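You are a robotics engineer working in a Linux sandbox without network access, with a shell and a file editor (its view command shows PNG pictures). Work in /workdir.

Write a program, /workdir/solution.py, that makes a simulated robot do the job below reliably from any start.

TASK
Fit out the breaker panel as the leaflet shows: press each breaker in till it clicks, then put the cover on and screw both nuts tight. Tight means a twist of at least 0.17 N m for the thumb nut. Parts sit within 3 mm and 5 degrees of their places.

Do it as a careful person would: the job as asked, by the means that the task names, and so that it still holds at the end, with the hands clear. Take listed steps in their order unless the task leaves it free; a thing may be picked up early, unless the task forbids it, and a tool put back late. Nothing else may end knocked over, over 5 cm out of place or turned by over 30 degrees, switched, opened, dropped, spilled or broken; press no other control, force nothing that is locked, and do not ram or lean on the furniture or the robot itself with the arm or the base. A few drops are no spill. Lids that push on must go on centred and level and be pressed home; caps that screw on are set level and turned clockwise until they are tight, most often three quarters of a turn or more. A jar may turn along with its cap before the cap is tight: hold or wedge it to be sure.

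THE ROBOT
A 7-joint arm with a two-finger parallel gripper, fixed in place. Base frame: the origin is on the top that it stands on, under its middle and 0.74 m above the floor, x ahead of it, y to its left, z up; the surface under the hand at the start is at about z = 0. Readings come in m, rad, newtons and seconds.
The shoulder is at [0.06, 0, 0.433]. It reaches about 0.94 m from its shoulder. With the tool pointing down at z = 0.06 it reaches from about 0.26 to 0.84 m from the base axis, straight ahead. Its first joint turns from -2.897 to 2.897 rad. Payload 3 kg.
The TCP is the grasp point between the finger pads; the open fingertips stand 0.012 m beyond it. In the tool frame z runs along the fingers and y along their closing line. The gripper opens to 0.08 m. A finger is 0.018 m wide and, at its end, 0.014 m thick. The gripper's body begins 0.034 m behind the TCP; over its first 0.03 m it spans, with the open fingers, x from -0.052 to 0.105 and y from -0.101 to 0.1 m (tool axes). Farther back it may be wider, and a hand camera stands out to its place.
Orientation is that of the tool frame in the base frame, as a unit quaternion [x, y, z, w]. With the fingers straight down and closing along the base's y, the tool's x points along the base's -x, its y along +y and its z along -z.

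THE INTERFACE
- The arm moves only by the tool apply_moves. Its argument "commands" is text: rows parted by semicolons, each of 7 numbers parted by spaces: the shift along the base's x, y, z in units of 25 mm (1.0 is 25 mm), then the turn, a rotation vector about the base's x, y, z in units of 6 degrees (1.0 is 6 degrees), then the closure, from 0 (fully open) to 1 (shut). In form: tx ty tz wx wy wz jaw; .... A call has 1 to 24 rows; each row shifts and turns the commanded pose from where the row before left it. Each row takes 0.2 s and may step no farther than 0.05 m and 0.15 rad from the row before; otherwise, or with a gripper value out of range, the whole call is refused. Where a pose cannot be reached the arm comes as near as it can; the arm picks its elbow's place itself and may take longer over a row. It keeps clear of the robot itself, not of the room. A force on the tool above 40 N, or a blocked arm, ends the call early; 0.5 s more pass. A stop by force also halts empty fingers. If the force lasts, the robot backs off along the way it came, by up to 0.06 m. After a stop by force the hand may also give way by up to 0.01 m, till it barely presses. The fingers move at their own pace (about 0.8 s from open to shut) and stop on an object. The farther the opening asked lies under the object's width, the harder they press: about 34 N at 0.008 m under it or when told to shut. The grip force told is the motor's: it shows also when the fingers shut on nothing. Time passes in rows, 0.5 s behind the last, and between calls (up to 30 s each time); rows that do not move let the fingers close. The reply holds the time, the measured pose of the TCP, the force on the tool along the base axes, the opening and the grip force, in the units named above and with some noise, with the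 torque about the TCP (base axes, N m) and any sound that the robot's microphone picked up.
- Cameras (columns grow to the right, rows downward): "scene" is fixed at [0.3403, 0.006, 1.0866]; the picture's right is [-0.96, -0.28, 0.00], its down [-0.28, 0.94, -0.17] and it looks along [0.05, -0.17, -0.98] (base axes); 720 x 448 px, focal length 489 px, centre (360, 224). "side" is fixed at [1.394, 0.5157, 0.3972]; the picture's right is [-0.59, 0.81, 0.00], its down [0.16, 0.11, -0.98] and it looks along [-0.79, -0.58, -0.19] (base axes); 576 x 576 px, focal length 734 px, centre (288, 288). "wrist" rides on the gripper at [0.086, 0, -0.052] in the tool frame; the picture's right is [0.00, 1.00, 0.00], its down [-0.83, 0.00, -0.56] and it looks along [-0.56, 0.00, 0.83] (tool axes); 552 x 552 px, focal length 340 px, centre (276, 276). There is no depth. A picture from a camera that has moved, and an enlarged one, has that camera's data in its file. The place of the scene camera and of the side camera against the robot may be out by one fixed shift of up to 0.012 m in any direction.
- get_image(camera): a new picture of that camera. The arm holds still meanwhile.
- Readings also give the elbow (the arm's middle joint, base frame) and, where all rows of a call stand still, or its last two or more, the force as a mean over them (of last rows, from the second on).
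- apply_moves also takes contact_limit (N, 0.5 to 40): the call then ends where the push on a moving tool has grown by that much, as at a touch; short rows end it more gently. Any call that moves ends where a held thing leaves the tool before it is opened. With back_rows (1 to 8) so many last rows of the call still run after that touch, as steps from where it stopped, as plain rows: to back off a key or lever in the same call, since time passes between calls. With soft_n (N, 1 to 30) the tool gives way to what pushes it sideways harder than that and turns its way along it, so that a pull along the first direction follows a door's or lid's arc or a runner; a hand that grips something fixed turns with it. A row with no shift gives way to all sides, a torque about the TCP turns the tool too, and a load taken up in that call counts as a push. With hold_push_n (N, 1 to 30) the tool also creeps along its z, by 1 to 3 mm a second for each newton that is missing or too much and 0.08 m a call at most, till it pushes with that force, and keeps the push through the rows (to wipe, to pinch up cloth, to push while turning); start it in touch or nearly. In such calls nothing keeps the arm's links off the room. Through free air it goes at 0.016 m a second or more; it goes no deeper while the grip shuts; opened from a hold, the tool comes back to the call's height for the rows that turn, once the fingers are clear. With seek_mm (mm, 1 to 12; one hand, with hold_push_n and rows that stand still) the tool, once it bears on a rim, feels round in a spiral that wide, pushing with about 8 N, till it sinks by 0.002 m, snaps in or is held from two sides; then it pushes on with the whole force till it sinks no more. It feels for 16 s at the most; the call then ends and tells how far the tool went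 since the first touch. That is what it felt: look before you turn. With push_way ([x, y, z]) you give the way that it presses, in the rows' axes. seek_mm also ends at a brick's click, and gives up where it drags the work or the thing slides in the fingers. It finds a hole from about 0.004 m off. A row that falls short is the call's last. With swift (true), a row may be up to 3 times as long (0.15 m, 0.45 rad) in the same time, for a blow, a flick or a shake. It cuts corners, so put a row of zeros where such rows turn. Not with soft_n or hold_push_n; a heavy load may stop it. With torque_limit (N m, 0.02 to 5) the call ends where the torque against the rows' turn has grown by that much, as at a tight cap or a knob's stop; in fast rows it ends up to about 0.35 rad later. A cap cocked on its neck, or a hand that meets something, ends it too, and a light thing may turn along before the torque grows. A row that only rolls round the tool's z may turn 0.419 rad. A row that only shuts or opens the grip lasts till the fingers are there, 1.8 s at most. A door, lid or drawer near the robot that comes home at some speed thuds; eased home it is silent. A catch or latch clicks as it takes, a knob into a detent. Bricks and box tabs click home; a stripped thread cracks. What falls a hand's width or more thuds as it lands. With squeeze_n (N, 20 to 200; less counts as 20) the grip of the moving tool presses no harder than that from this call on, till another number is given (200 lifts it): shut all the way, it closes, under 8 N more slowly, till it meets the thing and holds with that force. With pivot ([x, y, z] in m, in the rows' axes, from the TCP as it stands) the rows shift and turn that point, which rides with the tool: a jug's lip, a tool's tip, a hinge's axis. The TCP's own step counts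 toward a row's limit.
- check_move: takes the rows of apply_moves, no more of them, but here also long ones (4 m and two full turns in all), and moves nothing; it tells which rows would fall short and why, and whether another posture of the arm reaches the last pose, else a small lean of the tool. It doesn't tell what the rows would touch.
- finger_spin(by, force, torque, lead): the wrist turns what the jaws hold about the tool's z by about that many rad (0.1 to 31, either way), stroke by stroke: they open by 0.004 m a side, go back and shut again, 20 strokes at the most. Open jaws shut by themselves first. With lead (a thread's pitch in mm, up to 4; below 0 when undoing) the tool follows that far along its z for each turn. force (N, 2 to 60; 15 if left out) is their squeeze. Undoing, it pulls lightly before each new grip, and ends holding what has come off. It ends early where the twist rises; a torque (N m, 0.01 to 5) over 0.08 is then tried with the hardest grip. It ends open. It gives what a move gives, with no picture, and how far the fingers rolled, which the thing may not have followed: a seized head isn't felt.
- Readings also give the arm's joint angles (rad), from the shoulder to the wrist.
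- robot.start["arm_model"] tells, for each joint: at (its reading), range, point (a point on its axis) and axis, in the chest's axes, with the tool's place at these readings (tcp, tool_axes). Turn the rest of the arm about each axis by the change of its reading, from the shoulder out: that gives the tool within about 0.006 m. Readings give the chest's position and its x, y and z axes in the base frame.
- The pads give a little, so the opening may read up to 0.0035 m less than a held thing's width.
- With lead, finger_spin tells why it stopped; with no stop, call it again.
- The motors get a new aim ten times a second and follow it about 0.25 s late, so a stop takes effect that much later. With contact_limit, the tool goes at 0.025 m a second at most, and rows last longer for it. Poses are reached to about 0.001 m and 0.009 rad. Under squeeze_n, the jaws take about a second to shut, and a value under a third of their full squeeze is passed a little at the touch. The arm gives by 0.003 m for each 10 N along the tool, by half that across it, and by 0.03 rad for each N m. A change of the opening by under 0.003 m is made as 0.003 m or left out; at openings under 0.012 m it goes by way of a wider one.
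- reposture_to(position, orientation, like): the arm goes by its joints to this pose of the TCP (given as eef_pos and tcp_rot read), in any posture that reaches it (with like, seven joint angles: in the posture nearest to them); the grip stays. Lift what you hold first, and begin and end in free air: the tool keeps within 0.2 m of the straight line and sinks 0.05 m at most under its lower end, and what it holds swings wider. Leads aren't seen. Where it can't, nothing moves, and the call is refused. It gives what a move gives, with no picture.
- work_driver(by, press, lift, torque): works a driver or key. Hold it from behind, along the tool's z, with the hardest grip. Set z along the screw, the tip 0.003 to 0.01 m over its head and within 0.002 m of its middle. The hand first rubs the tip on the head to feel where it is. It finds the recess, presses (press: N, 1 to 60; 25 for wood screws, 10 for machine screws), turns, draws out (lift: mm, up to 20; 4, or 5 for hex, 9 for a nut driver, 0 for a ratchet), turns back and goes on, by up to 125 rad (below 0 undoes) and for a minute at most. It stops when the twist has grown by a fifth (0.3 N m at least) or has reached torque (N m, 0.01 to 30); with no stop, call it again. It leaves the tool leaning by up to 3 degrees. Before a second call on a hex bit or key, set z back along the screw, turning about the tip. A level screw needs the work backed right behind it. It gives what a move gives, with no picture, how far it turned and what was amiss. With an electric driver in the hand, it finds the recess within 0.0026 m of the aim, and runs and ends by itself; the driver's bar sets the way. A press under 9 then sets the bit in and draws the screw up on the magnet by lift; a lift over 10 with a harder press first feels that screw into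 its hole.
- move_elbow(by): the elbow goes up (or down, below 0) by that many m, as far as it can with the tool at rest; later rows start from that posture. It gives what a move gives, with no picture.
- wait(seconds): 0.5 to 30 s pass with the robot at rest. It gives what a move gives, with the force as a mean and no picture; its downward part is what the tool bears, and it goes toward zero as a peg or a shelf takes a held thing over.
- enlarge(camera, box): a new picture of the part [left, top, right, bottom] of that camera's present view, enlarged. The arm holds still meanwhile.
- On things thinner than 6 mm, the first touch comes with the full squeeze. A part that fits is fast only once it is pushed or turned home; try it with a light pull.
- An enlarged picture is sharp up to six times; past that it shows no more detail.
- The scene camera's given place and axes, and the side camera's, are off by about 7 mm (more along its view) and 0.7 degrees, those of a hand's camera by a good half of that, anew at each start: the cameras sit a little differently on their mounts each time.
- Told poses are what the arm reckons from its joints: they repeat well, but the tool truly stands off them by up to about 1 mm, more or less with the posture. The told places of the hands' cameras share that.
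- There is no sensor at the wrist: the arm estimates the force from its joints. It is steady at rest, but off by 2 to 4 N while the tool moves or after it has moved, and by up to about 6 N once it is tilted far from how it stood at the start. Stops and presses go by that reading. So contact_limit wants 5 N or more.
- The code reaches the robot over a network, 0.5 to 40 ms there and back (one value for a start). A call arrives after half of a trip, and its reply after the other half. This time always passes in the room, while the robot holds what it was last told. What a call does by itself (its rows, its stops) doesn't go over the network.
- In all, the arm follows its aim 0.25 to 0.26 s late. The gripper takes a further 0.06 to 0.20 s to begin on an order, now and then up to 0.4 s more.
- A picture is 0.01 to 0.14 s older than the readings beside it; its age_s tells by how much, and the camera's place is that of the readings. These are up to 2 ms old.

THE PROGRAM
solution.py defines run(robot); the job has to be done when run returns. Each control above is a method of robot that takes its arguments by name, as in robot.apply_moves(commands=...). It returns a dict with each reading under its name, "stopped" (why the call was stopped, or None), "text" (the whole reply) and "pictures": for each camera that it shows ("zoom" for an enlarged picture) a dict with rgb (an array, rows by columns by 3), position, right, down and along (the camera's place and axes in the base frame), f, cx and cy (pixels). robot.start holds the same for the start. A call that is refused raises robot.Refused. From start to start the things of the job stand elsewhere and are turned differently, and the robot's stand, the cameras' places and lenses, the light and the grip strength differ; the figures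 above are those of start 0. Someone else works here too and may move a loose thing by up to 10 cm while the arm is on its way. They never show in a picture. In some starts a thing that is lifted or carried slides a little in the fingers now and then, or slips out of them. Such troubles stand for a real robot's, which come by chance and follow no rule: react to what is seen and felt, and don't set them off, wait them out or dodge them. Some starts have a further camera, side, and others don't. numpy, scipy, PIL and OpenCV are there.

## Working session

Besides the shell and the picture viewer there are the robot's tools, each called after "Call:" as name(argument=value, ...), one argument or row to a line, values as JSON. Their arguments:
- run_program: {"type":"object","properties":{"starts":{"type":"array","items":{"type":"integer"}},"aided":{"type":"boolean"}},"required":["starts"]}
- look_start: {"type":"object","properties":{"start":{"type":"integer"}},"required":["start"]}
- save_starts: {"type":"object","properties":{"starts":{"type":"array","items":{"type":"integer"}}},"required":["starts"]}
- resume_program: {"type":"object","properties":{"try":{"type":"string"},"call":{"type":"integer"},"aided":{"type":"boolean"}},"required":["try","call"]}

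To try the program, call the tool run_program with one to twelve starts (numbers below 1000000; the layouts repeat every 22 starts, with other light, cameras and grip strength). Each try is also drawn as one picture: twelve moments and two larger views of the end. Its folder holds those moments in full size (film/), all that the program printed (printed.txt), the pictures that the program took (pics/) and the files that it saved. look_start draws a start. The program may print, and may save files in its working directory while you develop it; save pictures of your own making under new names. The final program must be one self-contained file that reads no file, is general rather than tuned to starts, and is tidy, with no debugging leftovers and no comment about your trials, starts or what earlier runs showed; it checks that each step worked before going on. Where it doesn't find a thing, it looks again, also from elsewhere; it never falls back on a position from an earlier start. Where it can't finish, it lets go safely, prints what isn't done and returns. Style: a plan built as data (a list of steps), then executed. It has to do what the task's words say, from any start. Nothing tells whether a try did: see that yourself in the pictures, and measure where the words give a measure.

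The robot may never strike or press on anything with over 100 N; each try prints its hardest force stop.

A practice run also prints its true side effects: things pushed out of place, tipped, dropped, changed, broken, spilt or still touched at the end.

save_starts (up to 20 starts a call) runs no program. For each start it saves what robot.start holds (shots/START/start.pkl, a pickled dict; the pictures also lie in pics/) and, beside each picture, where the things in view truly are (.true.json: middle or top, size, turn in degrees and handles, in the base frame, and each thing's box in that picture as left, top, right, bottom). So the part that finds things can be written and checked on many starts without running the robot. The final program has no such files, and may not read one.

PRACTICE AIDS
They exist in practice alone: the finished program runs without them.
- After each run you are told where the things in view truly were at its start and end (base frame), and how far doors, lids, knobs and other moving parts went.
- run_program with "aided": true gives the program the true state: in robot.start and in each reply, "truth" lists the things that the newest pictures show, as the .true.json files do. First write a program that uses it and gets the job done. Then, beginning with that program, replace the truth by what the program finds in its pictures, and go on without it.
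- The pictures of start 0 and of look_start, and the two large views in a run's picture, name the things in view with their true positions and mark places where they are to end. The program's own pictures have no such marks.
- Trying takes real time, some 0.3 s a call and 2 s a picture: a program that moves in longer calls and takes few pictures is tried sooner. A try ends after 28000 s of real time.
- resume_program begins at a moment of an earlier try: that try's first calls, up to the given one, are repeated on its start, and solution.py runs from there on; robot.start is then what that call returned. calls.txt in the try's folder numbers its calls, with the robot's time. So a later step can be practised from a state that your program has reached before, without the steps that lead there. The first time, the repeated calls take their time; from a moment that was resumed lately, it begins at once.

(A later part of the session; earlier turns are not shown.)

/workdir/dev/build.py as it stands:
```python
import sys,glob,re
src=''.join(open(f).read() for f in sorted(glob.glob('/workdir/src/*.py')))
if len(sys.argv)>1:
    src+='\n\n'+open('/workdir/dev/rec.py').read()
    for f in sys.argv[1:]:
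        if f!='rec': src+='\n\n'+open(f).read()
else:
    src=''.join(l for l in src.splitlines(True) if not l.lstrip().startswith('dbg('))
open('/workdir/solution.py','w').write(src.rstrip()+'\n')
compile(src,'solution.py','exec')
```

Call:
run_program(
  starts=[56,57,58,59,60,61,62,63,64,65,75,78],
)

```text
start 56: the program ran to its end; ended at 1397 s after 720 calls; force stops 0; side effects: none; picture: runs/058_start56/film.png
truly, at the start (base frame, m): panel cover middle [0.305, 0.212, 0.03], turned -166.0 degrees; red double breaker middle [0.4, 0.744, 0.025], turned -129.0 degrees; green breaker middle [0.381, 0.624, 0.012], turned -82.0 degrees; blue breaker middle [0.173, 0.591, 0.012], turned 163.0 degrees; green breaker middle [0.046, 0.621, 0.012], turned 124.0 degrees; yellow double breaker middle [0.096, 0.333, 0.025], turned 72.0 degrees; blue breaker middle [0.079, 0.472, 0.012], turned -56.0 degrees; thumb nut middle [0.256, 0.658, 0.007], turned -104.0 degrees; thumb nut middle [0.163, 0.423, 0.007], turned 173.0 degrees; panel leaflet middle [0.566, 0.451, 0.133], turned -91.0 degrees; cover rest middle [0.305, 0.212, 0.009], turned -76.0 degrees; blue knob middle [0.365, 0.035, 0.019], turned 90.0 degrees; blue cartridge middle [0.275, 0.035, 0.027], turned -20.0 degrees; red knob middle [0.365, -0.05, 0.019], turned 90.0 degrees
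truly, at the end (base frame, m): panel cover middle [0.296, 0.451, 0.079], turned -90.0 degrees; red double breaker middle [0.295, 0.526, 0.051], turned -90.0 degrees; green breaker middle [0.295, 0.488, 0.051], turned -90.0 degrees; blue breaker middle [0.295, 0.463, 0.051], turned -90.0 degrees; green breaker middle [0.295, 0.437, 0.051], turned -90.0 degrees; yellow double breaker middle [0.295, 0.399, 0.051], turned -90.0 degrees; blue breaker middle [0.295, 0.361, 0.051], turned -90.0 degrees; thumb nut middle [0.356, 0.4, 0.076], turned 75.0 degrees; thumb nut middle [0.234, 0.53, 0.076], turned 128.0 degrees; panel leaflet middle [0.566, 0.451, 0.133], turned -91.0 degrees; cover rest middle [0.305, 0.212, 0.009], turned -76.0 degrees; blue knob middle [0.365, 0.035, 0.019], turned 90.0 degrees; blue cartridge middle [0.275, 0.035, 0.027], turned -20.0 degrees
Trouble with the red breaker in slots 1 and 2: the red part has fallen.
Trouble with the green breaker in slot 3: the green part has fallen.
Trouble with the green breaker in slot 5: the green part has fallen.
Trouble with the front nut: the nut part has fallen.
Done: the panel is fitted out.

start 57: the program ran to its end; ended at 1239 s after 606 calls; force stops 0; side effects: none; picture: runs/058_start57/film.png
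truly, at the start (base frame, m): panel cover middle [0.061, -0.282, 0.03], turned 112.0 degrees; red double breaker middle [0.527, -0.283, 0.025], turned -136.0 degrees; green breaker middle [0.647, -0.257, 0.012], turned -138.0 degrees; blue breaker middle [0.347, -0.411, 0.012], turned 111.0 degrees; green breaker middle [0.564, -0.137, 0.012], turned -9.0 degrees; yellow double breaker middle [0.402, -0.05, 0.025], turned -164.0 degrees; blue breaker middle [0.446, -0.411, 0.012], turned -94.0 degrees; thumb nut middle [0.273, -0.115, 0.007], turned 134.0 degrees; thumb nut middle [0.242, -0.422, 0.007], turned -122.0 degrees
truly, at the end (base frame, m): panel cover middle [0.299, -0.295, 0.079], turned 180.0 degrees; red double breaker middle [0.376, -0.295, 0.051], turned 180.0 degrees; green breaker middle [0.287, -0.295, 0.051], turned 180.0 degrees; blue breaker middle [0.313, -0.295, 0.051], turned 180.0 degrees; green breaker middle [0.338, -0.295, 0.051], turned 180.0 degrees; yellow double breaker middle [0.249, -0.295, 0.051], turned -180.0 degrees; blue breaker middle [0.211, -0.295, 0.051], turned 180.0 degrees; thumb nut middle [0.38, -0.234, 0.076], turned -12.0 degrees; thumb nut middle [0.25, -0.356, 0.076], turned 158.0 degrees; panel leaflet middle [0.32, -0.564, 0.133], turned 180.0 degrees; cover rest middle [0.061, -0.282, 0.009], turned -158.0 degrees; blue knob middle [-0.115, -0.365, 0.019], turned 0.0 degrees; blue cartridge middle [-0.115, -0.275, 0.027], turned -110.0 degrees; bonnet nut middle [-0.115, -0.19, 0.006], turned 0.0 degrees
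Trouble with the front nut: the nut part is not between the fingers.
Done: the panel is fitted out.

start 58: the program ran to its end; ended at 1216 s after 602 calls; force stops 0; side effects: none; picture: runs/058_start58/film.png
truly, at the start (base frame, m): panel cover middle [0.076, -0.274, 0.03], turned 92.0 degrees; red double breaker middle [0.648, -0.15, 0.025], turned 130.0 degrees; green breaker middle [0.59, -0.296, 0.012], turned 62.0 degrees; blue breaker middle [0.482, -0.224, 0.037], turned -179.0 degrees; green breaker middle [0.676, -0.297, 0.012], turned -149.0 degrees; yellow double breaker middle [0.275, -0.117, 0.025], turned -92.0 degrees; blue breaker middle [0.627, -0.43, 0.012], turned 26.0 degrees; thumb nut middle [0.507, -0.347, 0.007], turned -109.0 degrees; thumb nut middle [0.366, -0.429, 0.007], turned -51.0 degrees; blue knob middle [-0.065, -0.365, 0.019], turned 0.0 degrees; cover rest middle [0.076, -0.274, 0.009], turned -178.0 degrees; blue cartridge middle [-0.065, -0.275, 0.027], turned -110.0 degrees; panel leaflet middle [0.312, -0.567, 0.133], turned -179.0 degrees; red knob middle [-0.15, -0.365, 0.019], turned 0.0 degrees; red cartridge middle [-0.14, -0.275, 0.027], turned -160.0 degrees; bonnet nut middle [-0.065, -0.19, 0.006], turned 0.0 degrees
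truly, at the end (base frame, m): panel cover middle [0.35, -0.295, 0.079], turned -180.0 degrees; red double breaker middle [0.426, -0.295, 0.051], turned 180.0 degrees; green breaker middle [0.388, -0.295, 0.051], turned 180.0 degrees; blue breaker middle [0.363, -0.295, 0.051], turned -180.0 degrees; green breaker middle [0.337, -0.295, 0.051], turned 180.0 degrees; yellow double breaker middle [0.299, -0.295, 0.051], turned -180.0 degrees; blue breaker middle [0.261, -0.295, 0.051], turned 180.0 degrees; thumb nut middle [0.43, -0.234, 0.076], turned -150.0 degrees; thumb nut middle [0.3, -0.356, 0.076], turned -157.0 degrees; panel leaflet middle [0.312, -0.567, 0.133], turned -179.0 degrees; cover rest middle [0.076, -0.274, 0.009], turned -178.0 degrees; blue knob middle [-0.065, -0.365, 0.019], turned 0.0 degrees; blue cartridge middle [-0.065, -0.275, 0.027], turned -110.0 degrees; bonnet nut middle [-0.065, -0.19, 0.006], turned 0.0 degrees
Trouble with the green breaker in slot 3: the green part has fallen.
Done: the panel is fitted out.

start 59: the program ran to its end; ended at 1521 s after 788 calls; force stops 0; side effects: none; picture: runs/058_start59/film.png
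truly, at the start (base frame, m): panel cover middle [0.1, -0.266, 0.03], turned 95.0 degrees; red double breaker middle [0.683, -0.302, 0.025], turned -66.0 degrees; green breaker middle [0.557, -0.254, 0.012], turned -128.0 degrees; blue breaker middle [0.361, -0.417, 0.012], turned 41.0 degrees; green breaker middle [0.574, -0.393, 0.012], turned -21.0 degrees; yellow double breaker middle [0.577, -0.114, 0.025], turned -34.0 degrees; blue breaker middle [0.46, -0.098, 0.012], turned 123.0 degrees; thumb nut middle [0.247, -0.087, 0.007], turned 157.0 degrees; thumb nut middle [0.352, -0.166, 0.007], turned 150.0 degrees
truly, at the end (base frame, m): panel cover middle [0.35, -0.295, 0.079], turned 180.0 degrees; red double breaker middle [0.426, -0.295, 0.051], turned 180.0 degrees; green breaker middle [0.388, -0.295, 0.051], turned 180.0 degrees; blue breaker middle [0.363, -0.295, 0.051], turned 180.0 degrees; green breaker middle [0.337, -0.295, 0.051], turned 180.0 degrees; yellow double breaker middle [0.299, -0.295, 0.051], turned -180.0 degrees; blue breaker middle [0.261, -0.295, 0.051], turned 180.0 degrees; thumb nut middle [0.43, -0.234, 0.076], turned 25.0 degrees; thumb nut middle [0.3, -0.356, 0.076], turned 134.0 degrees; panel leaflet middle [0.37, -0.564, 0.133], turned 180.0 degrees; cover rest middle [0.1, -0.266, 0.009], turned -175.0 degrees; blue knob middle [-0.065, -0.365, 0.019], turned 0.0 degrees; blue cartridge middle [-0.065, -0.275, 0.027], turned -110.0 degrees; bonnet nut middle [-0.065, -0.19, 0.006], turned 0.0 degrees
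Trouble with the green breaker in slot 3: the green part has fallen.
Trouble with the green breaker in slot 3: the green part has fallen.
Trouble with the blue breaker in slot 4: the blue part has fallen.
Done: the panel is fitted out.

start 60: the program ran to its end; ended at 1243 s after 612 calls; force stops 0; side effects: none; picture: runs/058_start60/film.png
truly, at the start (base frame, m): panel cover middle [0.271, -0.157, 0.03], turned 56.0 degrees; red double breaker middle [0.699, -0.014, 0.025], turned -158.0 degrees; green breaker middle [0.802, -0.353, 0.012], turned 177.0 degrees; blue breaker middle [0.792, -0.203, 0.012], turned 138.0 degrees; green breaker middle [0.559, 0.011, 0.012], turned 168.0 degrees; yellow double breaker middle [0.811, -0.083, 0.025], turned 76.0 degrees; blue breaker middle [0.554, -0.095, 0.012], turned 127.0 degrees; thumb nut middle [0.698, -0.23, 0.007], turned -43.0 degrees; thumb nut middle [0.583, -0.368, 0.007], turned 12.0 degrees; cover rest middle [0.271, -0.157, 0.009], turned 146.0 degrees; panel leaflet middle [0.509, -0.509, 0.133], turned -178.0 degrees
truly, at the end (base frame, m): panel cover middle [0.5, -0.245, 0.079], turned 180.0 degrees; red double breaker middle [0.576, -0.245, 0.051], turned 180.0 degrees; green breaker middle [0.487, -0.245, 0.051], turned 180.0 degrees; blue breaker middle [0.411, -0.245, 0.051], turned 180.0 degrees; green breaker middle [0.538, -0.245, 0.051], turned 180.0 degrees; yellow double breaker middle [0.449, -0.245, 0.051], turned 180.0 degrees; blue breaker middle [0.513, -0.245, 0.051], turned 180.0 degrees; thumb nut middle [0.58, -0.184, 0.076], turned -32.0 degrees; thumb nut middle [0.45, -0.306, 0.076], turned -39.0 degrees; panel leaflet middle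 [0.509, -0.509, 0.133], turned -178.0 degrees; cover rest middle [0.271, -0.157, 0.009], turned 146.0 degrees; blue knob middle [0.085, -0.315, 0.019], turned 0.0 degrees; blue cartridge middle [0.085, -0.225, 0.027], turned -110.0 degrees; bonnet nut middle [0.085, -0.14, 0.006], turned 0.0 degrees
Trouble with the green breaker in slot 5: the green part has fallen.
Trouble with the front nut: the nut part has fallen.
Done: the panel is fitted out.

start 61: the program ran to its end; ended at 1325 s after 640 calls; force stops 0; side effects: none; picture: runs/058_start61/film.png
truly, at the start (base frame, m): panel cover middle [0.329, 0.046, 0.03], turned 122.0 degrees; red double breaker middle [0.78, 0.199, 0.025], turned 178.0 degrees; green breaker middle [0.69, 0.469, 0.012], turned 14.0 degrees; blue breaker middle [0.508, 0.469, 0.012], turned -88.0 degrees; green breaker middle [0.59, 0.396, 0.012], turned 62.0 degrees; yellow double breaker middle [0.752, 0.378, 0.025], turned -156.0 degrees; blue breaker middle [0.589, 0.583, 0.012], turned 161.0 degrees; thumb nut middle [0.49, 0.305, 0.007], turned -155.0 degrees; thumb nut middle [0.405, 0.212, 0.007], turned 93.0 degrees; panel leaflet middle [0.625, -0.076, 0.133], turned -140.0 degrees; cover rest middle [0.329, 0.046, 0.009], turned -148.0 degrees; blue knob middle [0.283, -0.163, 0.019], turned 45.0 degrees
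truly, at the end (base frame, m): panel cover middle [0.527, 0.18, 0.079], turned -135.0 degrees; red double breaker middle [0.581, 0.234, 0.051], turned -135.0 degrees; green breaker middle [0.518, 0.171, 0.051], turned -135.0 degrees; blue breaker middle [0.536, 0.189, 0.051], turned -135.0 degrees; green breaker middle [0.554, 0.207, 0.051], turned -135.0 degrees; yellow double breaker middle [0.491, 0.144, 0.051], turned -135.0 degrees; blue breaker middle [0.464, 0.117, 0.051], turned -135.0 degrees; thumb nut middle [0.54, 0.28, 0.076], turned 176.0 degrees; thumb nut middle [0.535, 0.102, 0.076], turned 28.0 degrees; panel leaflet middle [0.625, -0.076, 0.133], turned -140.0 degrees; cover rest middle [0.328, 0.047, 0.009], turned -148.0 degrees; blue knob middle [0.283, -0.163, 0.019], turned 45.0 degrees; blue cartridge middle [0.219, -0.099, 0.027], turned -65.0 degrees; bonnet nut middle [0.159, -0.039, 0.006], turned 45.0 degrees
Trouble with the red breaker in slots 1 and 2: the red part is not between the fingers.
Done: the panel is fitted out.

start 62: the program ran to its end; ended at 2964 s after 1599 calls; force stops 2, the hardest at 42 N; side effects: none; picture: runs/058_start62/film.png
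truly, at the start (base frame, m): panel cover middle [0.02, -0.321, 0.03], turned 95.0 degrees; red double breaker middle [0.551, -0.238, 0.025], turned -57.0 degrees; green breaker middle [0.518, -0.142, 0.012], turned -155.0 degrees; blue breaker middle [0.545, -0.421, 0.012], turned -127.0 degrees; green breaker middle [0.334, -0.005, 0.012], turned 29.0 degrees; yellow double breaker middle [0.436, -0.224, 0.025], turned 130.0 degrees; blue breaker middle [0.332, -0.172, 0.037], turned -73.0 degrees; thumb nut middle [0.407, -0.367, 0.007], turned 11.0 degrees; thumb nut middle [0.261, -0.122, 0.007], turned 174.0 degrees; cover rest middle [0.02, -0.321, 0.009], turned -175.0 degrees; panel leaflet middle [0.27, -0.564, 0.133], turned 180.0 degrees; blue knob middle [-0.165, -0.365, 0.019], turned 0.0 degrees; blue cartridge middle [-0.165, -0.275, 0.027], turned -110.0 degrees; bonnet nut middle [-0.165, -0.19, 0.006], turned 0.0 degrees; red knob middle [-0.25, -0.365, 0.019], turned 0.0 degrees
truly, at the end (base frame, m): panel cover middle [0.249, -0.294, 0.079], turned 180.0 degrees; red double breaker middle [0.326, -0.295, 0.051], turned -180.0 degrees; green breaker middle [0.288, -0.295, 0.051], turned 180.0 degrees; blue breaker middle [0.161, -0.295, 0.051], turned 180.0 degrees; green breaker middle [0.237, -0.295, 0.051], turned -180.0 degrees; yellow double breaker middle [0.199, -0.295, 0.051], turned 180.0 degrees; blue breaker middle [0.263, -0.295, 0.051], turned -180.0 degrees; thumb nut middle [0.2, -0.356, 0.076], turned -65.0 degrees; thumb nut middle [0.33, -0.234, 0.076], turned -48.0 degrees; panel leaflet middle [0.27, -0.564, 0.133], turned 180.0 degrees; cover rest middle [0.02, -0.321, 0.009], turned -175.0 degrees; blue knob middle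 [-0.165, -0.365, 0.019], turned 0.0 degrees; blue cartridge middle [-0.165, -0.275, 0.027], turned -110.0 degrees; bonnet nut middle [-0.165, -0.19, 0.006], turned 0.0 degrees
Trouble with the green breaker in slot 3: the green part has fallen.
Trouble with the green breaker in slot 5: the green part is not seen to sit in its place.
Trouble with the green breaker in slot 5: the breaker did not click in.
Trouble with the green breaker in slot 5: the green part is not seen to sit in its place.
Trouble with the yellow breaker in slots 6 and 7: the yellow part has fallen.
Trouble with the yellow breaker in slots 6 and 7: the yellow part has fallen.
Trouble with the yellow breaker in slots 6 and 7: the yellow part has fallen.
Trouble with the yellow breaker in slots 6 and 7: the breaker did not click in.
Trouble with the yellow breaker in slots 6 and 7: the breaker did not click in.
Trouble with the yellow breaker in slots 6 and 7: the yellow part has fallen.
Trouble with the yellow breaker in slots 6 and 7: the yellow part was not reached, as the hand met something.
Trouble with the blue breaker in slot 8: the blue part is not seen to sit in its place.
Trouble with the blue breaker in slot 8: the blue part is not seen to sit in its place.
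Trouble with the blue breaker in slot 8: the arm declines its way: it found no way there; nothing moved.
Trouble with the blue breaker in slot 8: the blue part is not seen to sit in its place.
Done: the panel is fitted out.

start 63: the program ran to its end; ended at 1605 s after 810 calls; force stops 0; side effects: none; picture: runs/058_start63/film.png
truly, at the start (base frame, m): panel cover middle [0.291, 0.027, 0.03], turned 137.0 degrees; red double breaker middle [0.569, 0.564, 0.025], turned 77.0 degrees; green breaker middle [0.714, 0.248, 0.012], turned -118.0 degrees; blue breaker middle [0.644, 0.325, 0.012], turned -29.0 degrees; green breaker middle [0.844, 0.299, 0.012], turned -12.0 degrees; yellow double breaker middle [0.411, 0.425, 0.025], turned -162.0 degrees; blue breaker middle [0.689, 0.473, 0.012], turned -163.0 degrees; thumb nut middle [0.518, 0.4, 0.007], turned 106.0 degrees; thumb nut middle [0.568, 0.067, 0.007], turned -130.0 degrees; panel leaflet middle [0.711, -0.02, 0.133], turned -136.0 degrees; cover rest middle [0.291, 0.027, 0.009], turned -133.0 degrees
truly, at the end (base frame, m): panel cover middle [0.527, 0.18, 0.079], turned -135.0 degrees; red double breaker middle [0.581, 0.234, 0.051], turned -135.0 degrees; green breaker middle [0.554, 0.207, 0.051], turned -135.0 degrees; blue breaker middle [0.464, 0.117, 0.051], turned -135.0 degrees; green breaker middle [0.518, 0.171, 0.051], turned -135.0 degrees; yellow double breaker middle [0.491, 0.144, 0.051], turned -135.0 degrees; blue breaker middle [0.536, 0.189, 0.051], turned -135.0 degrees; thumb nut middle [0.54, 0.28, 0.076], turned 82.0 degrees; thumb nut middle [0.535, 0.102, 0.076], turned 109.0 degrees; panel leaflet middle [0.711, -0.02, 0.133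], turned -136.0 degrees; cover rest middle [0.291, 0.026, 0.009], turned -133.0 degrees; blue knob middle [0.283, -0.163, 0.019], turned 45.0 degrees; blue cartridge middle [0.219, -0.099, 0.027], turned -65.0 degrees; bonnet nut middle [0.159, -0.039, 0.006], turned 45.0 degrees
Trouble with the blue breaker in slot 4: the blue part has fallen.
Trouble with the blue breaker in slot 4: the blue part has fallen.
Trouble with the green breaker in slot 5: the green part has fallen.
Trouble with the blue breaker in slot 8: the blue part has fallen.
Trouble with the back nut: the nut part has fallen.
Done: the panel is fitted out.

start 64: the program ran to its end; ended at 1221 s after 565 calls; force stops 0; side effects: none; picture: runs/058_start64/film.png
truly, at the start (base frame, m): panel cover middle [0.023, -0.274, 0.03], turned 94.0 degrees; red double breaker middle [0.677, -0.408, 0.025], turned -167.0 degrees; green breaker middle [0.523, -0.432, 0.012], turned 24.0 degrees; blue breaker middle [0.295, -0.188, 0.037], turned -89.0 degrees; green breaker middle [0.453, -0.008, 0.012], turned 55.0 degrees; yellow double breaker middle [0.532, -0.271, 0.025], turned -5.0 degrees; blue breaker middle [0.431, -0.129, 0.012], turned -65.0 degrees; thumb nut middle [0.148, -0.205, 0.007], turned -129.0 degrees; thumb nut middle [0.335, -0.13, 0.007], turned -167.0 degrees; panel leaflet middle [0.245, -0.56, 0.133], turned 179.0 degrees
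truly, at the end (base frame, m): panel cover middle [0.301, -0.295, 0.079], turned 180.0 degrees; red double breaker middle [0.376, -0.295, 0.051], turned 180.0 degrees; green breaker middle [0.338, -0.295, 0.051], turned 180.0 degrees; blue breaker middle [0.313, -0.295, 0.051], turned 180.0 degrees; green breaker middle [0.287, -0.295, 0.051], turned 180.0 degrees; yellow double breaker middle [0.249, -0.295, 0.051], turned 180.0 degrees; blue breaker middle [0.211, -0.295, 0.051], turned 180.0 degrees; thumb nut middle [0.25, -0.356, 0.076], turned 178.0 degrees; thumb nut middle [0.38, -0.234, 0.076], turned 1.0 degrees; panel leaflet middle [0.245, -0.56, 0.133], turned 179.0 degrees; cover rest middle [0.023, -0.274, 0.009], turned -176.0 degrees; blue knob middle [-0.115, -0.365, 0.019], turned 0.0 degrees; blue cartridge middle [-0.115, -0.275, 0.027], turned -110.0 degrees; bonnet nut middle [-0.115, -0.19, 0.006], turned 0.0 degrees
Trouble with the red breaker in slots 1 and 2: the red part has fallen.
Trouble with the blue breaker in slot 8: the blue part has fallen.
Done: the panel is fitted out.

start 65: the program ran to its end; ended at 1252 s after 616 calls; force stops 0; side effects: none; picture: runs/058_start65/film.png
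truly, at the start (base frame, m): panel cover middle [0.328, -0.025, 0.03], turned 123.0 degrees; red double breaker middle [0.537, 0.404, 0.025], turned 49.0 degrees; green breaker middle [0.352, 0.316, 0.012], turned 81.0 degrees; blue breaker middle [0.654, 0.342, 0.012], turned 109.0 degrees; green breaker middle [0.773, 0.21, 0.012], turned 114.0 degrees; yellow double breaker middle [0.395, 0.203, 0.025], turned -119.0 degrees; blue breaker middle [0.827, 0.351, 0.037], turned 128.0 degrees; thumb nut middle [0.672, 0.191, 0.007], turned 66.0 degrees; thumb nut middle [0.449, 0.289, 0.007], turned -21.0 degrees; panel leaflet middle [0.626, -0.102, 0.133], turned -131.0 degrees; blue knob middle [0.283, -0.233, 0.019], turned 45.0 degrees; cover rest middle [0.328, -0.025, 0.009], turned -147.0 degrees; blue cartridge middle [0.219, -0.17, 0.027], turned -65.0 degrees; red knob middle [0.223, -0.293, 0.019], turned 45.0 degrees; red cartridge middle [0.166, -0.223, 0.027], turned -115.0 degrees; bonnet nut middle [0.159, -0.11, 0.006], turned 45.0 degrees
truly, at the end (base frame, m): panel cover middle [0.528, 0.11, 0.079], turned -135.0 degrees; red double breaker middle [0.581, 0.163, 0.051], turned -135.0 degrees; green breaker middle [0.554, 0.137, 0.051], turned -135.0 degrees; blue breaker middle [0.464, 0.047, 0.051], turned -135.0 degrees; green breaker middle [0.518, 0.101, 0.051], turned -135.0 degrees; yellow double breaker middle [0.491, 0.074, 0.051], turned -135.0 degrees; blue breaker middle [0.536, 0.119, 0.051], turned -135.0 degrees; thumb nut middle [0.535, 0.031, 0.076], turned -17.0 degrees; thumb nut middle [0.54, 0.209, 0.076], turned -46.0 degrees; panel leaflet middle [0.626, -0.102, 0.133], turned -131.0 degrees; cover rest middle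 [0.328, -0.025, 0.009], turned -147.0 degrees; blue knob middle [0.283, -0.233, 0.019], turned 45.0 degrees; blue cartridge middle [0.219, -0.17, 0.027], turned -65.0 degrees; bonnet nut middle [0.159, -0.11, 0.006], turned 45.0 degrees
Done: the panel is fitted out.

start 75: the program ran to its end; ended at 1193 s after 583 calls; force stops 0; side effects: none; picture: runs/058_start75/film.png
truly, at the start (base frame, m): panel cover middle [0.238, 0.244, 0.03], turned 175.0 degrees; red double breaker middle [0.442, 0.666, 0.025], turned 135.0 degrees; green breaker middle [0.401, 0.51, 0.037], turned 156.0 degrees; blue breaker middle [0.151, 0.422, 0.012], turned -38.0 degrees; green breaker middle [0.149, 0.761, 0.012], turned 102.0 degrees; yellow double breaker middle [0.087, 0.536, 0.025], turned -42.0 degrees; blue breaker middle [0.245, 0.643, 0.012], turned 67.0 degrees; thumb nut middle [0.332, 0.654, 0.007], turned 48.0 degrees; thumb nut middle [0.065, 0.381, 0.007], turned 109.0 degrees; panel leaflet middle [0.552, 0.372, 0.133], turned -87.0 degrees; cover rest middle [0.238, 0.244, 0.009], turned -95.0 degrees; blue knob middle [0.365, 0.035, 0.019], turned 90.0 degrees; blue cartridge middle [0.275, 0.035, 0.027], turned -20.0 degrees
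truly, at the end (base frame, m): panel cover middle [0.296, 0.451, 0.079], turned -90.0 degrees; red double breaker middle [0.295, 0.526, 0.051], turned -90.0 degrees; green breaker middle [0.295, 0.488, 0.051], turned -90.0 degrees; blue breaker middle [0.295, 0.361, 0.051], turned -90.0 degrees; green breaker middle [0.295, 0.437, 0.051], turned -90.0 degrees; yellow double breaker middle [0.295, 0.399, 0.051], turned -90.0 degrees; blue breaker middle [0.295, 0.463, 0.051], turned -90.0 degrees; thumb nut middle [0.234, 0.53, 0.076], turned 40.0 degrees; thumb nut middle [0.356, 0.4, 0.076], turned 61.0 degrees; panel leaflet middle [0.552, 0.372, 0.133], turned -87.0 degrees; cover rest middle [0.238, 0.244, 0.009], turned -95.0 degrees; blue knob middle [0.365, 0.035, 0.019], turned 90.0 degrees; blue cartridge middle [0.275, 0.035, 0.027], turned -20.0 degrees; bonnet nut middle [0.19, 0.035, 0.006], turned 90.0 degrees
Trouble with the red breaker in slots 1 and 2: the red part is not between the fingers.
Done: the panel is fitted out.

start 78: the program ran to its end; ended at 1197 s after 584 calls; force stops 0; side effects: none; picture: runs/058_start78/film.png
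truly, at the start (base frame, m): panel cover middle [0.305, 0.212, 0.03], turned -166.0 degrees; red double breaker middle [0.4, 0.744, 0.025], turned -129.0 degrees; green breaker middle [0.381, 0.624, 0.012], turned -82.0 degrees; blue breaker middle [0.173, 0.591, 0.012], turned 163.0 degrees; green breaker middle [0.046, 0.621, 0.012], turned 124.0 degrees; yellow double breaker middle [0.096, 0.333, 0.025], turned 72.0 degrees; blue breaker middle [0.079, 0.472, 0.012], turned -56.0 degrees; thumb nut middle [0.256, 0.658, 0.007], turned -104.0 degrees; thumb nut middle [0.163, 0.423, 0.007], turned 173.0 degrees
truly, at the end (base frame, m): panel cover middle [0.295, 0.451, 0.079], turned -90.0 degrees; red double breaker middle [0.295, 0.526, 0.051], turned -90.0 degrees; green breaker middle [0.295, 0.437, 0.051], turned -90.0 degrees; blue breaker middle [0.295, 0.463, 0.051], turned -90.0 degrees; green breaker middle [0.295, 0.488, 0.051], turned -90.0 degrees; yellow double breaker middle [0.295, 0.399, 0.051], turned -90.0 degrees; blue breaker middle [0.295, 0.361, 0.051], turned -90.0 degrees; thumb nut middle [0.234, 0.53, 0.076], turned -113.0 degrees; thumb nut middle [0.356, 0.4, 0.076], turned 122.0 degrees; panel leaflet middle [0.566, 0.451, 0.133], turned -91.0 degrees; cover rest middle [0.305, 0.212, 0.009], turned -76.0 degrees; blue knob middle [0.365, 0.035, 0.019], turned 90.0 degrees; blue cartridge middle [0.275, 0.035, 0.027], turned -20.0 degrees; bonnet nut middle [0.19, 0.035, 0.006], turned 90.0 degrees
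Done: the panel is fitted out.
```

View /workdir/runs/058_start62/film.png

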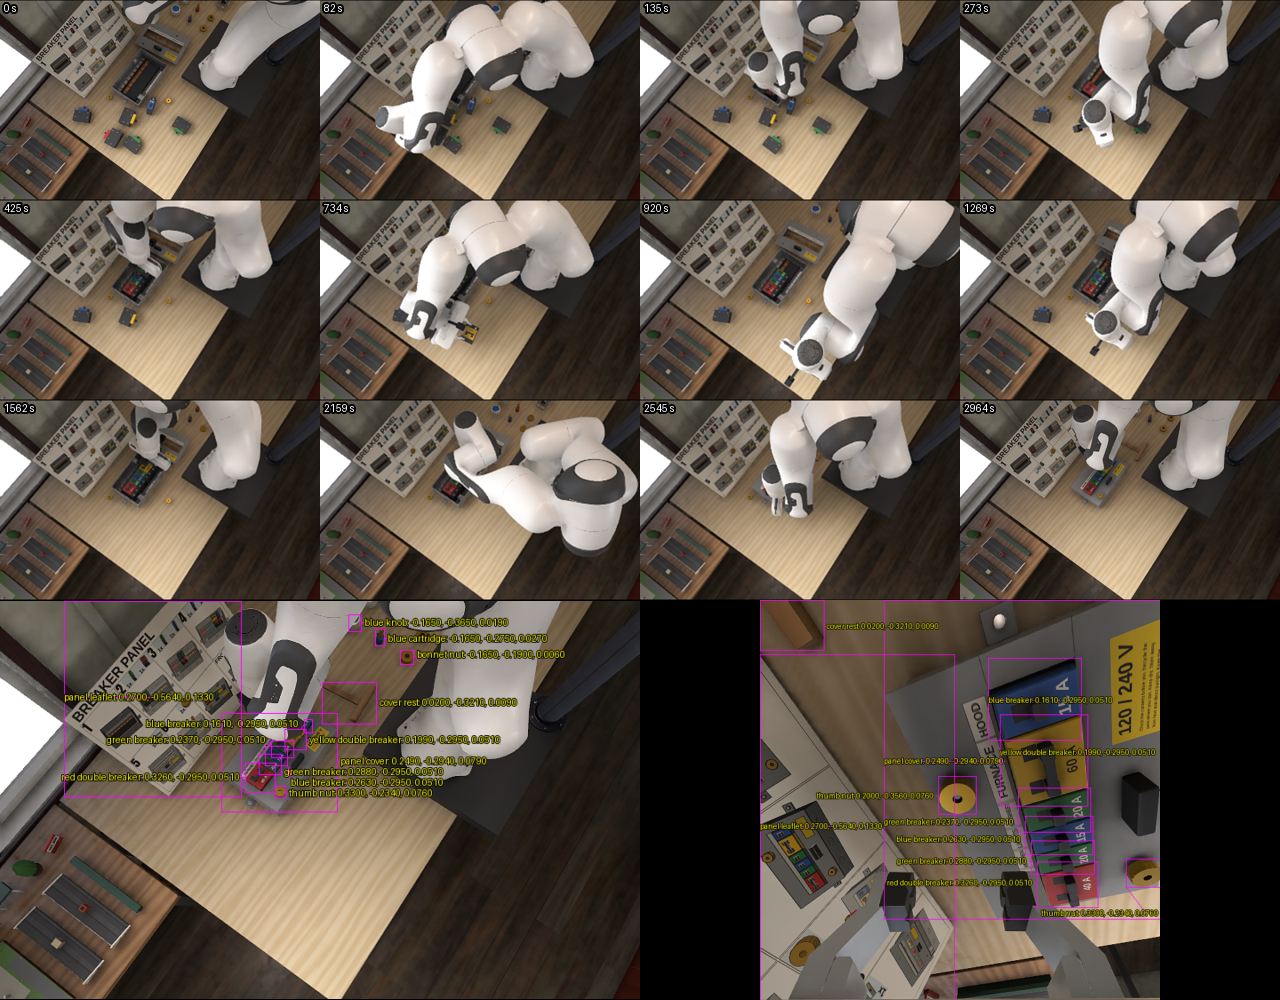

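```bash
cd /workdir; ls runs/058_start62; ls runs/058_start62/pics | wc -l; head -5 runs/058_start62/calls.txt; cat runs/058_start62/printed.txt | head -30; grep -c . runs/058_start62/calls.txt; grep -nE "snap|pop|click|stop|heard" runs/058_start62/calls.txt | head -40
```

```text
calls.txt
film
film.png
pics
printed.txt
solution.py
662
1 7.0 s reposture_to
2 8.7 s reposture_to
3 8.7 s get_image
4 14.6 s reposture_to
5 16.4 s reposture_to
Trouble with the green breaker in slot 3: the green part has fallen.
Trouble with the green breaker in slot 5: the green part is not seen to sit in its place.
Trouble with the green breaker in slot 5: the breaker did not click in.
Trouble with the green breaker in slot 5: the green part is not seen to sit in its place.
Trouble with the yellow breaker in slots 6 and 7: the yellow part has fallen.
Trouble with the yellow breaker in slots 6 and 7: the yellow part has fallen.
Trouble with the yellow breaker in slots 6 and 7: the yellow part has fallen.
Trouble with the yellow breaker in slots 6 and 7: the breaker did not click in.
Trouble with the yellow breaker in slots 6 and 7: the breaker did not click in.
Trouble with the yellow breaker in slots 6 and 7: the yellow part has fallen.
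Trouble with the yellow breaker in slots 6 and 7: the yellow part was not reached, as the hand met something.
Trouble with the blue breaker in slot 8: the blue part is not seen to sit in its place.
Trouble with the blue breaker in slot 8: the blue part is not seen to sit in its place.
Trouble with the blue breaker in slot 8: the arm declines its way: it found no way there; nothing moved.
Trouble with the blue breaker in slot 8: the blue part is not seen to sit in its place.
Done: the panel is fitted out.
1594
```

```bash
cd /workdir && python3 dev/build.py rec && cat dev/t_show.py dev/sumlog.py
```

```text
exec(open('dev/lib.py').read())
import sys
tiles=[]
for a in sys.argv[1:]:
    run,ns=a.split(':')
    for n in ns.split(','):
        d=load('runs/'+run,int(n)); v=mkview(d); im=v.rgb[...,::-1].copy(); im=cv2.resize(im,(460,460)); cv2.putText(im,run+' '+n,(5,20),0,0.6,(0,0,255),2); tiles.append(im)
while len(tiles)%3: tiles.append(0*tiles[0])
cv2.imwrite('v/a.png',np.vstack([np.hstack(tiles[k:k+3]) for k in range(0,len(tiles),3)]))
import sys,re,glob
for r in sorted(glob.glob('/workdir/runs/%s_*'%sys.argv[1]),key=lambda r:int(r.split('start')[1])):
    L=open(r+'/log.txt').read().splitlines(); print('==',r.split('/')[-1],len([l for l in L if '] pick' in l]),'picks')
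    for l in L:
        show=any(k in l for k in('Trouble','Not done','slid?','limit at 40','out of reach','heard: ','sought','Refused','blocked','left the tool')) and not ('heard: snap ' in l and '|' not in l)
        if 'hover v' in l and ('False' in l): show=True
        if 'stands v' in l and ('False' in l): show=True
        if 'missing' in l and '[]' not in l: show=True
        m=re.search(r'in hand v \d+ (\S+) \d+ \[([^\]]*)\]',l)
        if m:
            a=[abs(float(x)) for x in m[2].split()]
            if float(m[1])<.62 or max(a[:3])>1.6 or max(a[3:])>1.6: show=True
        m=re.search(r'after \w+ v \d+ (\S+) \d+ \[([^\]]*)\]',l)
        if m:
            a=[abs(float(x)) for x in m[2].split()]
            if float(m[1])<.65 or max(a[:3])>1.3 or max(a[3:])>1.3: show=True
        m=re.search(r'(nut touch|  touch|laid) (\S+)',l)
        if m and float(m[2])>{'nut touch':7,'  touch':3,'laid':1.5}[m[1]]: show=True
        if show: print(l[:int(sys.argv[2]) if len(sys.argv)>2 else 190])
```

Call:
run_program(
  starts=[62],
  aided=true,
)

```text
start 62: the program ran to its end; ended at 3526 s after 2036 calls; force stops 4, the hardest at 42 N; side effects: none; picture: runs/059_start62/film.png
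truly, at the start (base frame, m): panel cover middle [0.02, -0.321, 0.03], turned 95.0 degrees; red double breaker middle [0.551, -0.238, 0.025], turned -57.0 degrees; green breaker middle [0.518, -0.142, 0.012], turned -155.0 degrees; blue breaker middle [0.545, -0.421, 0.012], turned -127.0 degrees; green breaker middle [0.334, -0.005, 0.012], turned 29.0 degrees; yellow double breaker middle [0.436, -0.224, 0.025], turned 130.0 degrees; blue breaker middle [0.332, -0.172, 0.037], turned -73.0 degrees; thumb nut middle [0.407, -0.367, 0.007], turned 11.0 degrees; thumb nut middle [0.261, -0.122, 0.007], turned 174.0 degrees; cover rest middle [0.02, -0.321, 0.009], turned -175.0 degrees; panel leaflet middle [0.27, -0.564, 0.133], turned 180.0 degrees; blue knob middle [-0.165, -0.365, 0.019], turned 0.0 degrees; blue cartridge middle [-0.165, -0.275, 0.027], turned -110.0 degrees; bonnet nut middle [-0.165, -0.19, 0.006], turned 0.0 degrees; red knob middle [-0.25, -0.365, 0.019], turned 0.0 degrees
truly, at the end (base frame, m): panel cover middle [0.249, -0.294, 0.079], turned -180.0 degrees; red double breaker middle [0.326, -0.295, 0.051], turned 180.0 degrees; green breaker middle [0.288, -0.295, 0.051], turned 180.0 degrees; blue breaker middle [0.161, -0.295, 0.051], turned -180.0 degrees; green breaker middle [0.237, -0.295, 0.051], turned -180.0 degrees; yellow double breaker middle [0.199, -0.295, 0.051], turned -180.0 degrees; blue breaker middle [0.263, -0.295, 0.051], turned 180.0 degrees; thumb nut middle [0.2, -0.356, 0.076], turned -148.0 degrees; thumb nut middle [0.33, -0.234, 0.076], turned -141.0 degrees; panel leaflet middle [0.27, -0.564, 0.133], turned 180.0 degrees; cover rest middle [0.02, -0.321, 0.009], turned -175.0 degrees; blue knob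 middle [-0.165, -0.365, 0.019], turned 0.0 degrees; blue cartridge middle [-0.165, -0.275, 0.027], turned -110.0 degrees; bonnet nut middle [-0.165, -0.19, 0.006], turned 0.0 degrees
Trouble with the red breaker in slots 1 and 2: the red part has fallen.
Trouble with the blue breaker in slot 4: the blue part has fallen.
Trouble with the green breaker in slot 5: the green part is not seen to sit in its place.
Trouble with the green breaker in slot 5: the breaker did not click in.
Trouble with the green breaker in slot 5: the breaker did not click in.
Trouble with the green breaker in slot 5: the breaker did not click in.
Trouble with the green breaker in slot 5: the green part has fallen.
Trouble with the green breaker in slot 5: the breaker did not click in.
Trouble with the green breaker in slot 5: the green part has fallen.
Trouble with the green breaker in slot 5: the green part is not seen to sit in its place.
Trouble with the green breaker in slot 5: the breaker did not click in.
Trouble with the green breaker in slot 5: the green part has fallen.
Trouble with the green breaker in slot 5: the breaker did not click in.
Trouble with the green breaker in slot 5: the breaker did not click in.
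Trouble with the green breaker in slot 5: the green part has fallen.
Trouble with the yellow breaker in slots 6 and 7: the breaker did not click in.
Trouble with the yellow breaker in slots 6 and 7: the breaker did not click in.
Trouble with the yellow breaker in slots 6 and 7: the breaker did not click in.
Trouble with the yellow breaker in slots 6 and 7: the yellow part is not seen to sit in its place.
Trouble with the cover: the cover part is not seen to sit in its place.
Trouble with the front nut: the nut part has fallen.
Done: the panel is fitted out.
```

```bash
cd /workdir; grep -nE "after|Trouble|heard|pressed|touch|calibrated|panel " runs/059_start62/log.txt | cut -c1-230 | head -90
```

```text
2:[  56.1] calibrated [-0.11  0.6  -6.9   0.07  0.25  0.57] [ 248.23 -293.18    1.26   -0.32    0.44 -179.84]
21:[ 133.9]   panel 0.946 418 [-0.53  0.64 -0.09 -0.01 -0.01  0.02]
23:[ 141.0] Trouble with the red breaker in slots 1 and 2: the red part has fallen.
34:[ 202.1]   panel 0.945 424 [-0.82  0.4  -0.26 -0.01 -0.01  0.04]
36:[ 207.8]   panel 0.895 339 [-1.7   0.27 -0.52 -0.02 -0.01 -0.  ]
38:[ 212.3]   touch 4.808 [ 0.3  0.  -1.3]
39:[ 218.8]    [apply_moves t=219.7] heard: snap  [-4.7, 1.6, 20.6]
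40:[ 219.7]   pressed True 0.208 [-4.7  1.6 20.6]
41:[ 226.5] after red v 41 0.867 290 [-1.21 -0.11  0.39 -0.45  0.36 -0.27] exact 0.764 [-0.59  0.04  0.54 -0.28 -0.23 -0.21]
58:[ 299.6]   panel 0.921 528 [-0.81  0.15 -0.17 -0.02 -0.01  0.04]
60:[ 305.0]   panel 0.888 427 [-0.56  0.64 -0.11 -0.03 -0.02  0.12]
62:[ 309.7]   touch 0.492 [-0.1 -0.4  0.1]
63:[ 309.7]    [apply_moves t=311.3] heard: snap  [0.9, -0.5, 5.9]
64:[ 311.3]   pressed True -0.708 [ 0.9 -0.5  5.9]
65:[ 318.5] after green v 50 0.818 235 [-0.42  0.48 -0.36 -0.32 -0.29  0.06] exact 0.827 [-0.26  0.39  0.04 -0.34 -0.17  0.07]
73:[ 349.0] Trouble with the blue breaker in slot 4: the blue part has fallen.
98:[ 689.6]   panel 0.414 414 [-0.31  1.44 -0.48 -0.   -0.    0.01]
101:[ 695.2]   panel 0.368 301 [-0.57 -0.04  0.08 -0.    0.01 -0.02]
103:[ 700.1]   touch 5.176 [-0.1  2.1 -0.2]
104:[ 707.5]    [apply_moves t=708.4] heard: snap  [4.1, 2.7, 21.2]
105:[ 708.4]   pressed True -0.724 [ 4.1  2.7 21.2]
106:[ 714.9] after blue v 98 0.929 112 [-0.65  3.52  0.01  0.18 -0.48 -0.66] exact 0.53 [-0.34 -0.18 -0.48  0.21 -0.32 -0.14]
107:[ 720.8] after blue v 99 0.647 333 [ 0.39  1.8  -1.16  0.49 -0.72 -0.46] exact 0.489 [-0.07  0.74 -0.85 -0.44 -0.18 -0.22]
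122:[ 786.6]   panel 0.469 549 [-0.6   0.29  0.92 -0.01 -0.01  0.06]
124:[ 792.6]   panel 0.315 483 [-0.6   0.42 -0.32  0.   -0.02  0.03]
126:[ 797.4]   touch 6.781 [0.5 1.4 2. ]
127:[ 800.2]   pressed False 6.481 [ 0.8 -0.3 12.8]
129:[ 802.9]   panel 0.373 484 [-0.25  0.34  0.81 -0.   -0.    0.02]
131:[ 807.8]   panel 0.304 476 [-0.47  0.37 -0.22 -0.   -0.02  0.02]
133:[ 812.1]   touch 6.291 [ 2.6 -0.7  0.7]
134:[ 819.5]    [apply_moves t=820.4] heard: snap  [2.4, -4.2, 25.8]
135:[ 820.4]   pressed True -0.909 [ 2.4 -4.2 25.8]
136:[ 827.2] after green v 111 0.75 244 [-0.03  4.13 -0.79  0.06 -0.51  0.23] exact 0.531 [ 0.01 -0.01 -0.06  0.08  0.06  0.1 ]
137:[ 831.4] after green v 112 0.627 411 [ 0.02  2.88 -0.46  0.43 -0.29 -0.19] exact 0.515 [-0.24 -0.04 -0.56  0.15 -0.14  0.06]
138:[ 835.9] after green v 113 0.575 471 [ 0.08  4.12 -1.39  0.09 -1.24  0.35] exact 0.393 [-0.46 -0.11 -1.06  0.13 -0.45  0.31]
139:[ 835.9] Trouble with the green breaker in slot 5: the green part is not seen to sit in its place.
148:[ 876.8]    [apply_moves t=880.0] heard: pop  [0.6, 1.2, -0.6]
151:[ 882.1]   panel 0.463 542 [-1.01  0.58  0.79 -0.01 -0.    0.05]
153:[ 887.7]   panel 0.331 482 [-0.79  0.64 -0.37  0.01 -0.02  0.02]
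155:[ 892.9]   touch 6.106 [ 2.6 -0.2  1.6]
156:[ 895.7]   pressed False 5.106 [ 2.2 -2.  10.5]
158:[ 898.4]   panel 0.437 552 [-0.55  0.35  0.71 -0.   -0.    0.05]
160:[ 903.7]   panel 0.334 480 [-0.6   0.42 -0.19  0.   -0.02  0.03]
162:[ 908.1]   touch 6.837 [ 3.4  0.4 -0.1]
163:[ 910.9]   pressed False 5.337 [ 4.  -3.2 10.3]
165:[ 913.6]   panel 0.435 549 [-0.39  0.17  0.79 -0.01 -0.    0.06]
167:[ 918.8]   panel 0.522 489 [-0.47  1.15 -0.7   0.   -0.02  0.12]
168:[ 920.8]    [apply_moves t=922.2] stopped in row 5: the force on the tool passed its limit at 40 N (the readings are from after the stop); the commanded pose is now the measured one STOPPED [1.2, 1.3, 0.6]
169:[ 923.4]   touch 4.905 [1.  1.3 0.3]
170:[ 933.4]    [apply_moves t=934.0] stopped in row 1: the force on the tool passed its limit at 41 N (the readings are from after the stop); the commanded pose is now the measured one STOPPED [-0.6, 0.9, 3.2]
171:[ 935.1]   pressed False 2.305 [0.2 2.1 1.7]
172:[ 937.8] Trouble with the green breaker in slot 5: the breaker did not click in.
182:[ 991.8]   panel 0.456 548 [-0.62  0.29  1.05 -0.01 -0.01  0.05]
185:[ 997.7]   panel 0.308 482 [-0.46  0.23 -0.46 -0.   -0.01  0.03]
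187:[1002.1]   touch 6.11 [ 0.6 -0.2  1. ]
188:[1004.9]   pressed False 5.21 [ 0.8 -1.4 10.4]
190:[1007.6]   panel 0.431 551 [-0.34  0.04  0.72 -0.01 -0.01  0.03]
192:[1012.9]   panel 0.493 485 [-0.45  1.02 -0.88  0.01 -0.01  0.11]
194:[1017.2]   touch 7.008 [1.  0.2 0.5]
195:[1019.9]   pressed False 5.608 [ 1.  -2.9 10.4]
198:[1022.6]   panel 0.454 611 [-0.34  0.15  0.92 -0.01 -0.01  0.08]
200:[1028.2]   panel 0.481 501 [-0.39  0.93 -0.89  0.01 -0.01  0.09]
202:[1032.7]   touch 6.742 [-0.4  1.   0.2]
203:[1036.4]   pressed False 4.942 [ 0.8 -4.2 12.6]
204:[1039.1] Trouble with the green breaker in slot 5: the breaker did not click in.
215:[1100.5]   panel 0.47 550 [-0.41  0.33  1.   -0.01 -0.    0.09]
217:[1106.4]   panel 0.321 482 [-0.43  0.63 -0.27  0.01 -0.02  0.03]
219:[1110.8]   touch 6.551 [ 1.3 -1.4  0.4]
220:[1114.5]   pressed False 4.351 [ 0.3 -6.2 12.2]
222:[1117.2]   panel 0.447 548 [-0.5   0.3   0.66 -0.01 -0.    0.06]
224:[1122.4]   panel 0.295 478 [-0.32  0.42 -0.22 -0.   -0.02  0.02]
226:[1127.0]   touch 6.553 [-0.4  1.2 -0.3]
227:[1129.7]   pressed False 6.353 [ 0.9 -1.5 11.5]
229:[1132.5]   panel 0.44 532 [-0.56  0.03  0.6  -0.01 -0.01  0.06]
231:[1137.8]   panel 0.501 486 [-0.31  1.13 -0.63  0.01 -0.04  0.13]
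233:[1142.5]   touch 6.554 [-0.7  1.5  1. ]
234:[1145.3]   pressed False 5.454 [-1.3 -3.6 12. ]
235:[1148.0] Trouble with the green breaker in slot 5: the breaker did not click in.
237:[1165.7] Trouble with the green breaker in slot 5: the green part has fallen.
256:[1256.9]   panel 0.457 549 [-0.62  0.31  1.01 -0.01 -0.01  0.05]
258:[1262.3]   panel 0.324 481 [-0.56  0.26 -0.64  0.01 -0.01  0.06]
260:[1267.0]   touch 6.735 [0.  0.9 1.1]
261:[1269.7]   pressed False 6.435 [ 1.5 -0.7 10.4]
263:[1272.4]   panel 0.388 483 [-0.39  0.28  0.42 -0.   -0.    0.04]
265:[1278.0]   panel 0.359 479 [-0.33  0.32 -0.49  0.01 -0.02  0.01]
267:[1282.4]   touch 7.503 [1.8 1.6 0.2]
268:[1285.2]   pressed False 6.603 [ 0.9 -0.7 12.1]
270:[1287.9]   panel 0.393 523 [-0.42  0.35  0.83 -0.01 -0.01  0.05]
272:[1293.5]   panel 0.336 481 [-0.3   0.39 -0.22 -0.01 -0.01  0.03]
274:[1297.5]   touch 7.411 [-0.4  1.6  0.6]
```

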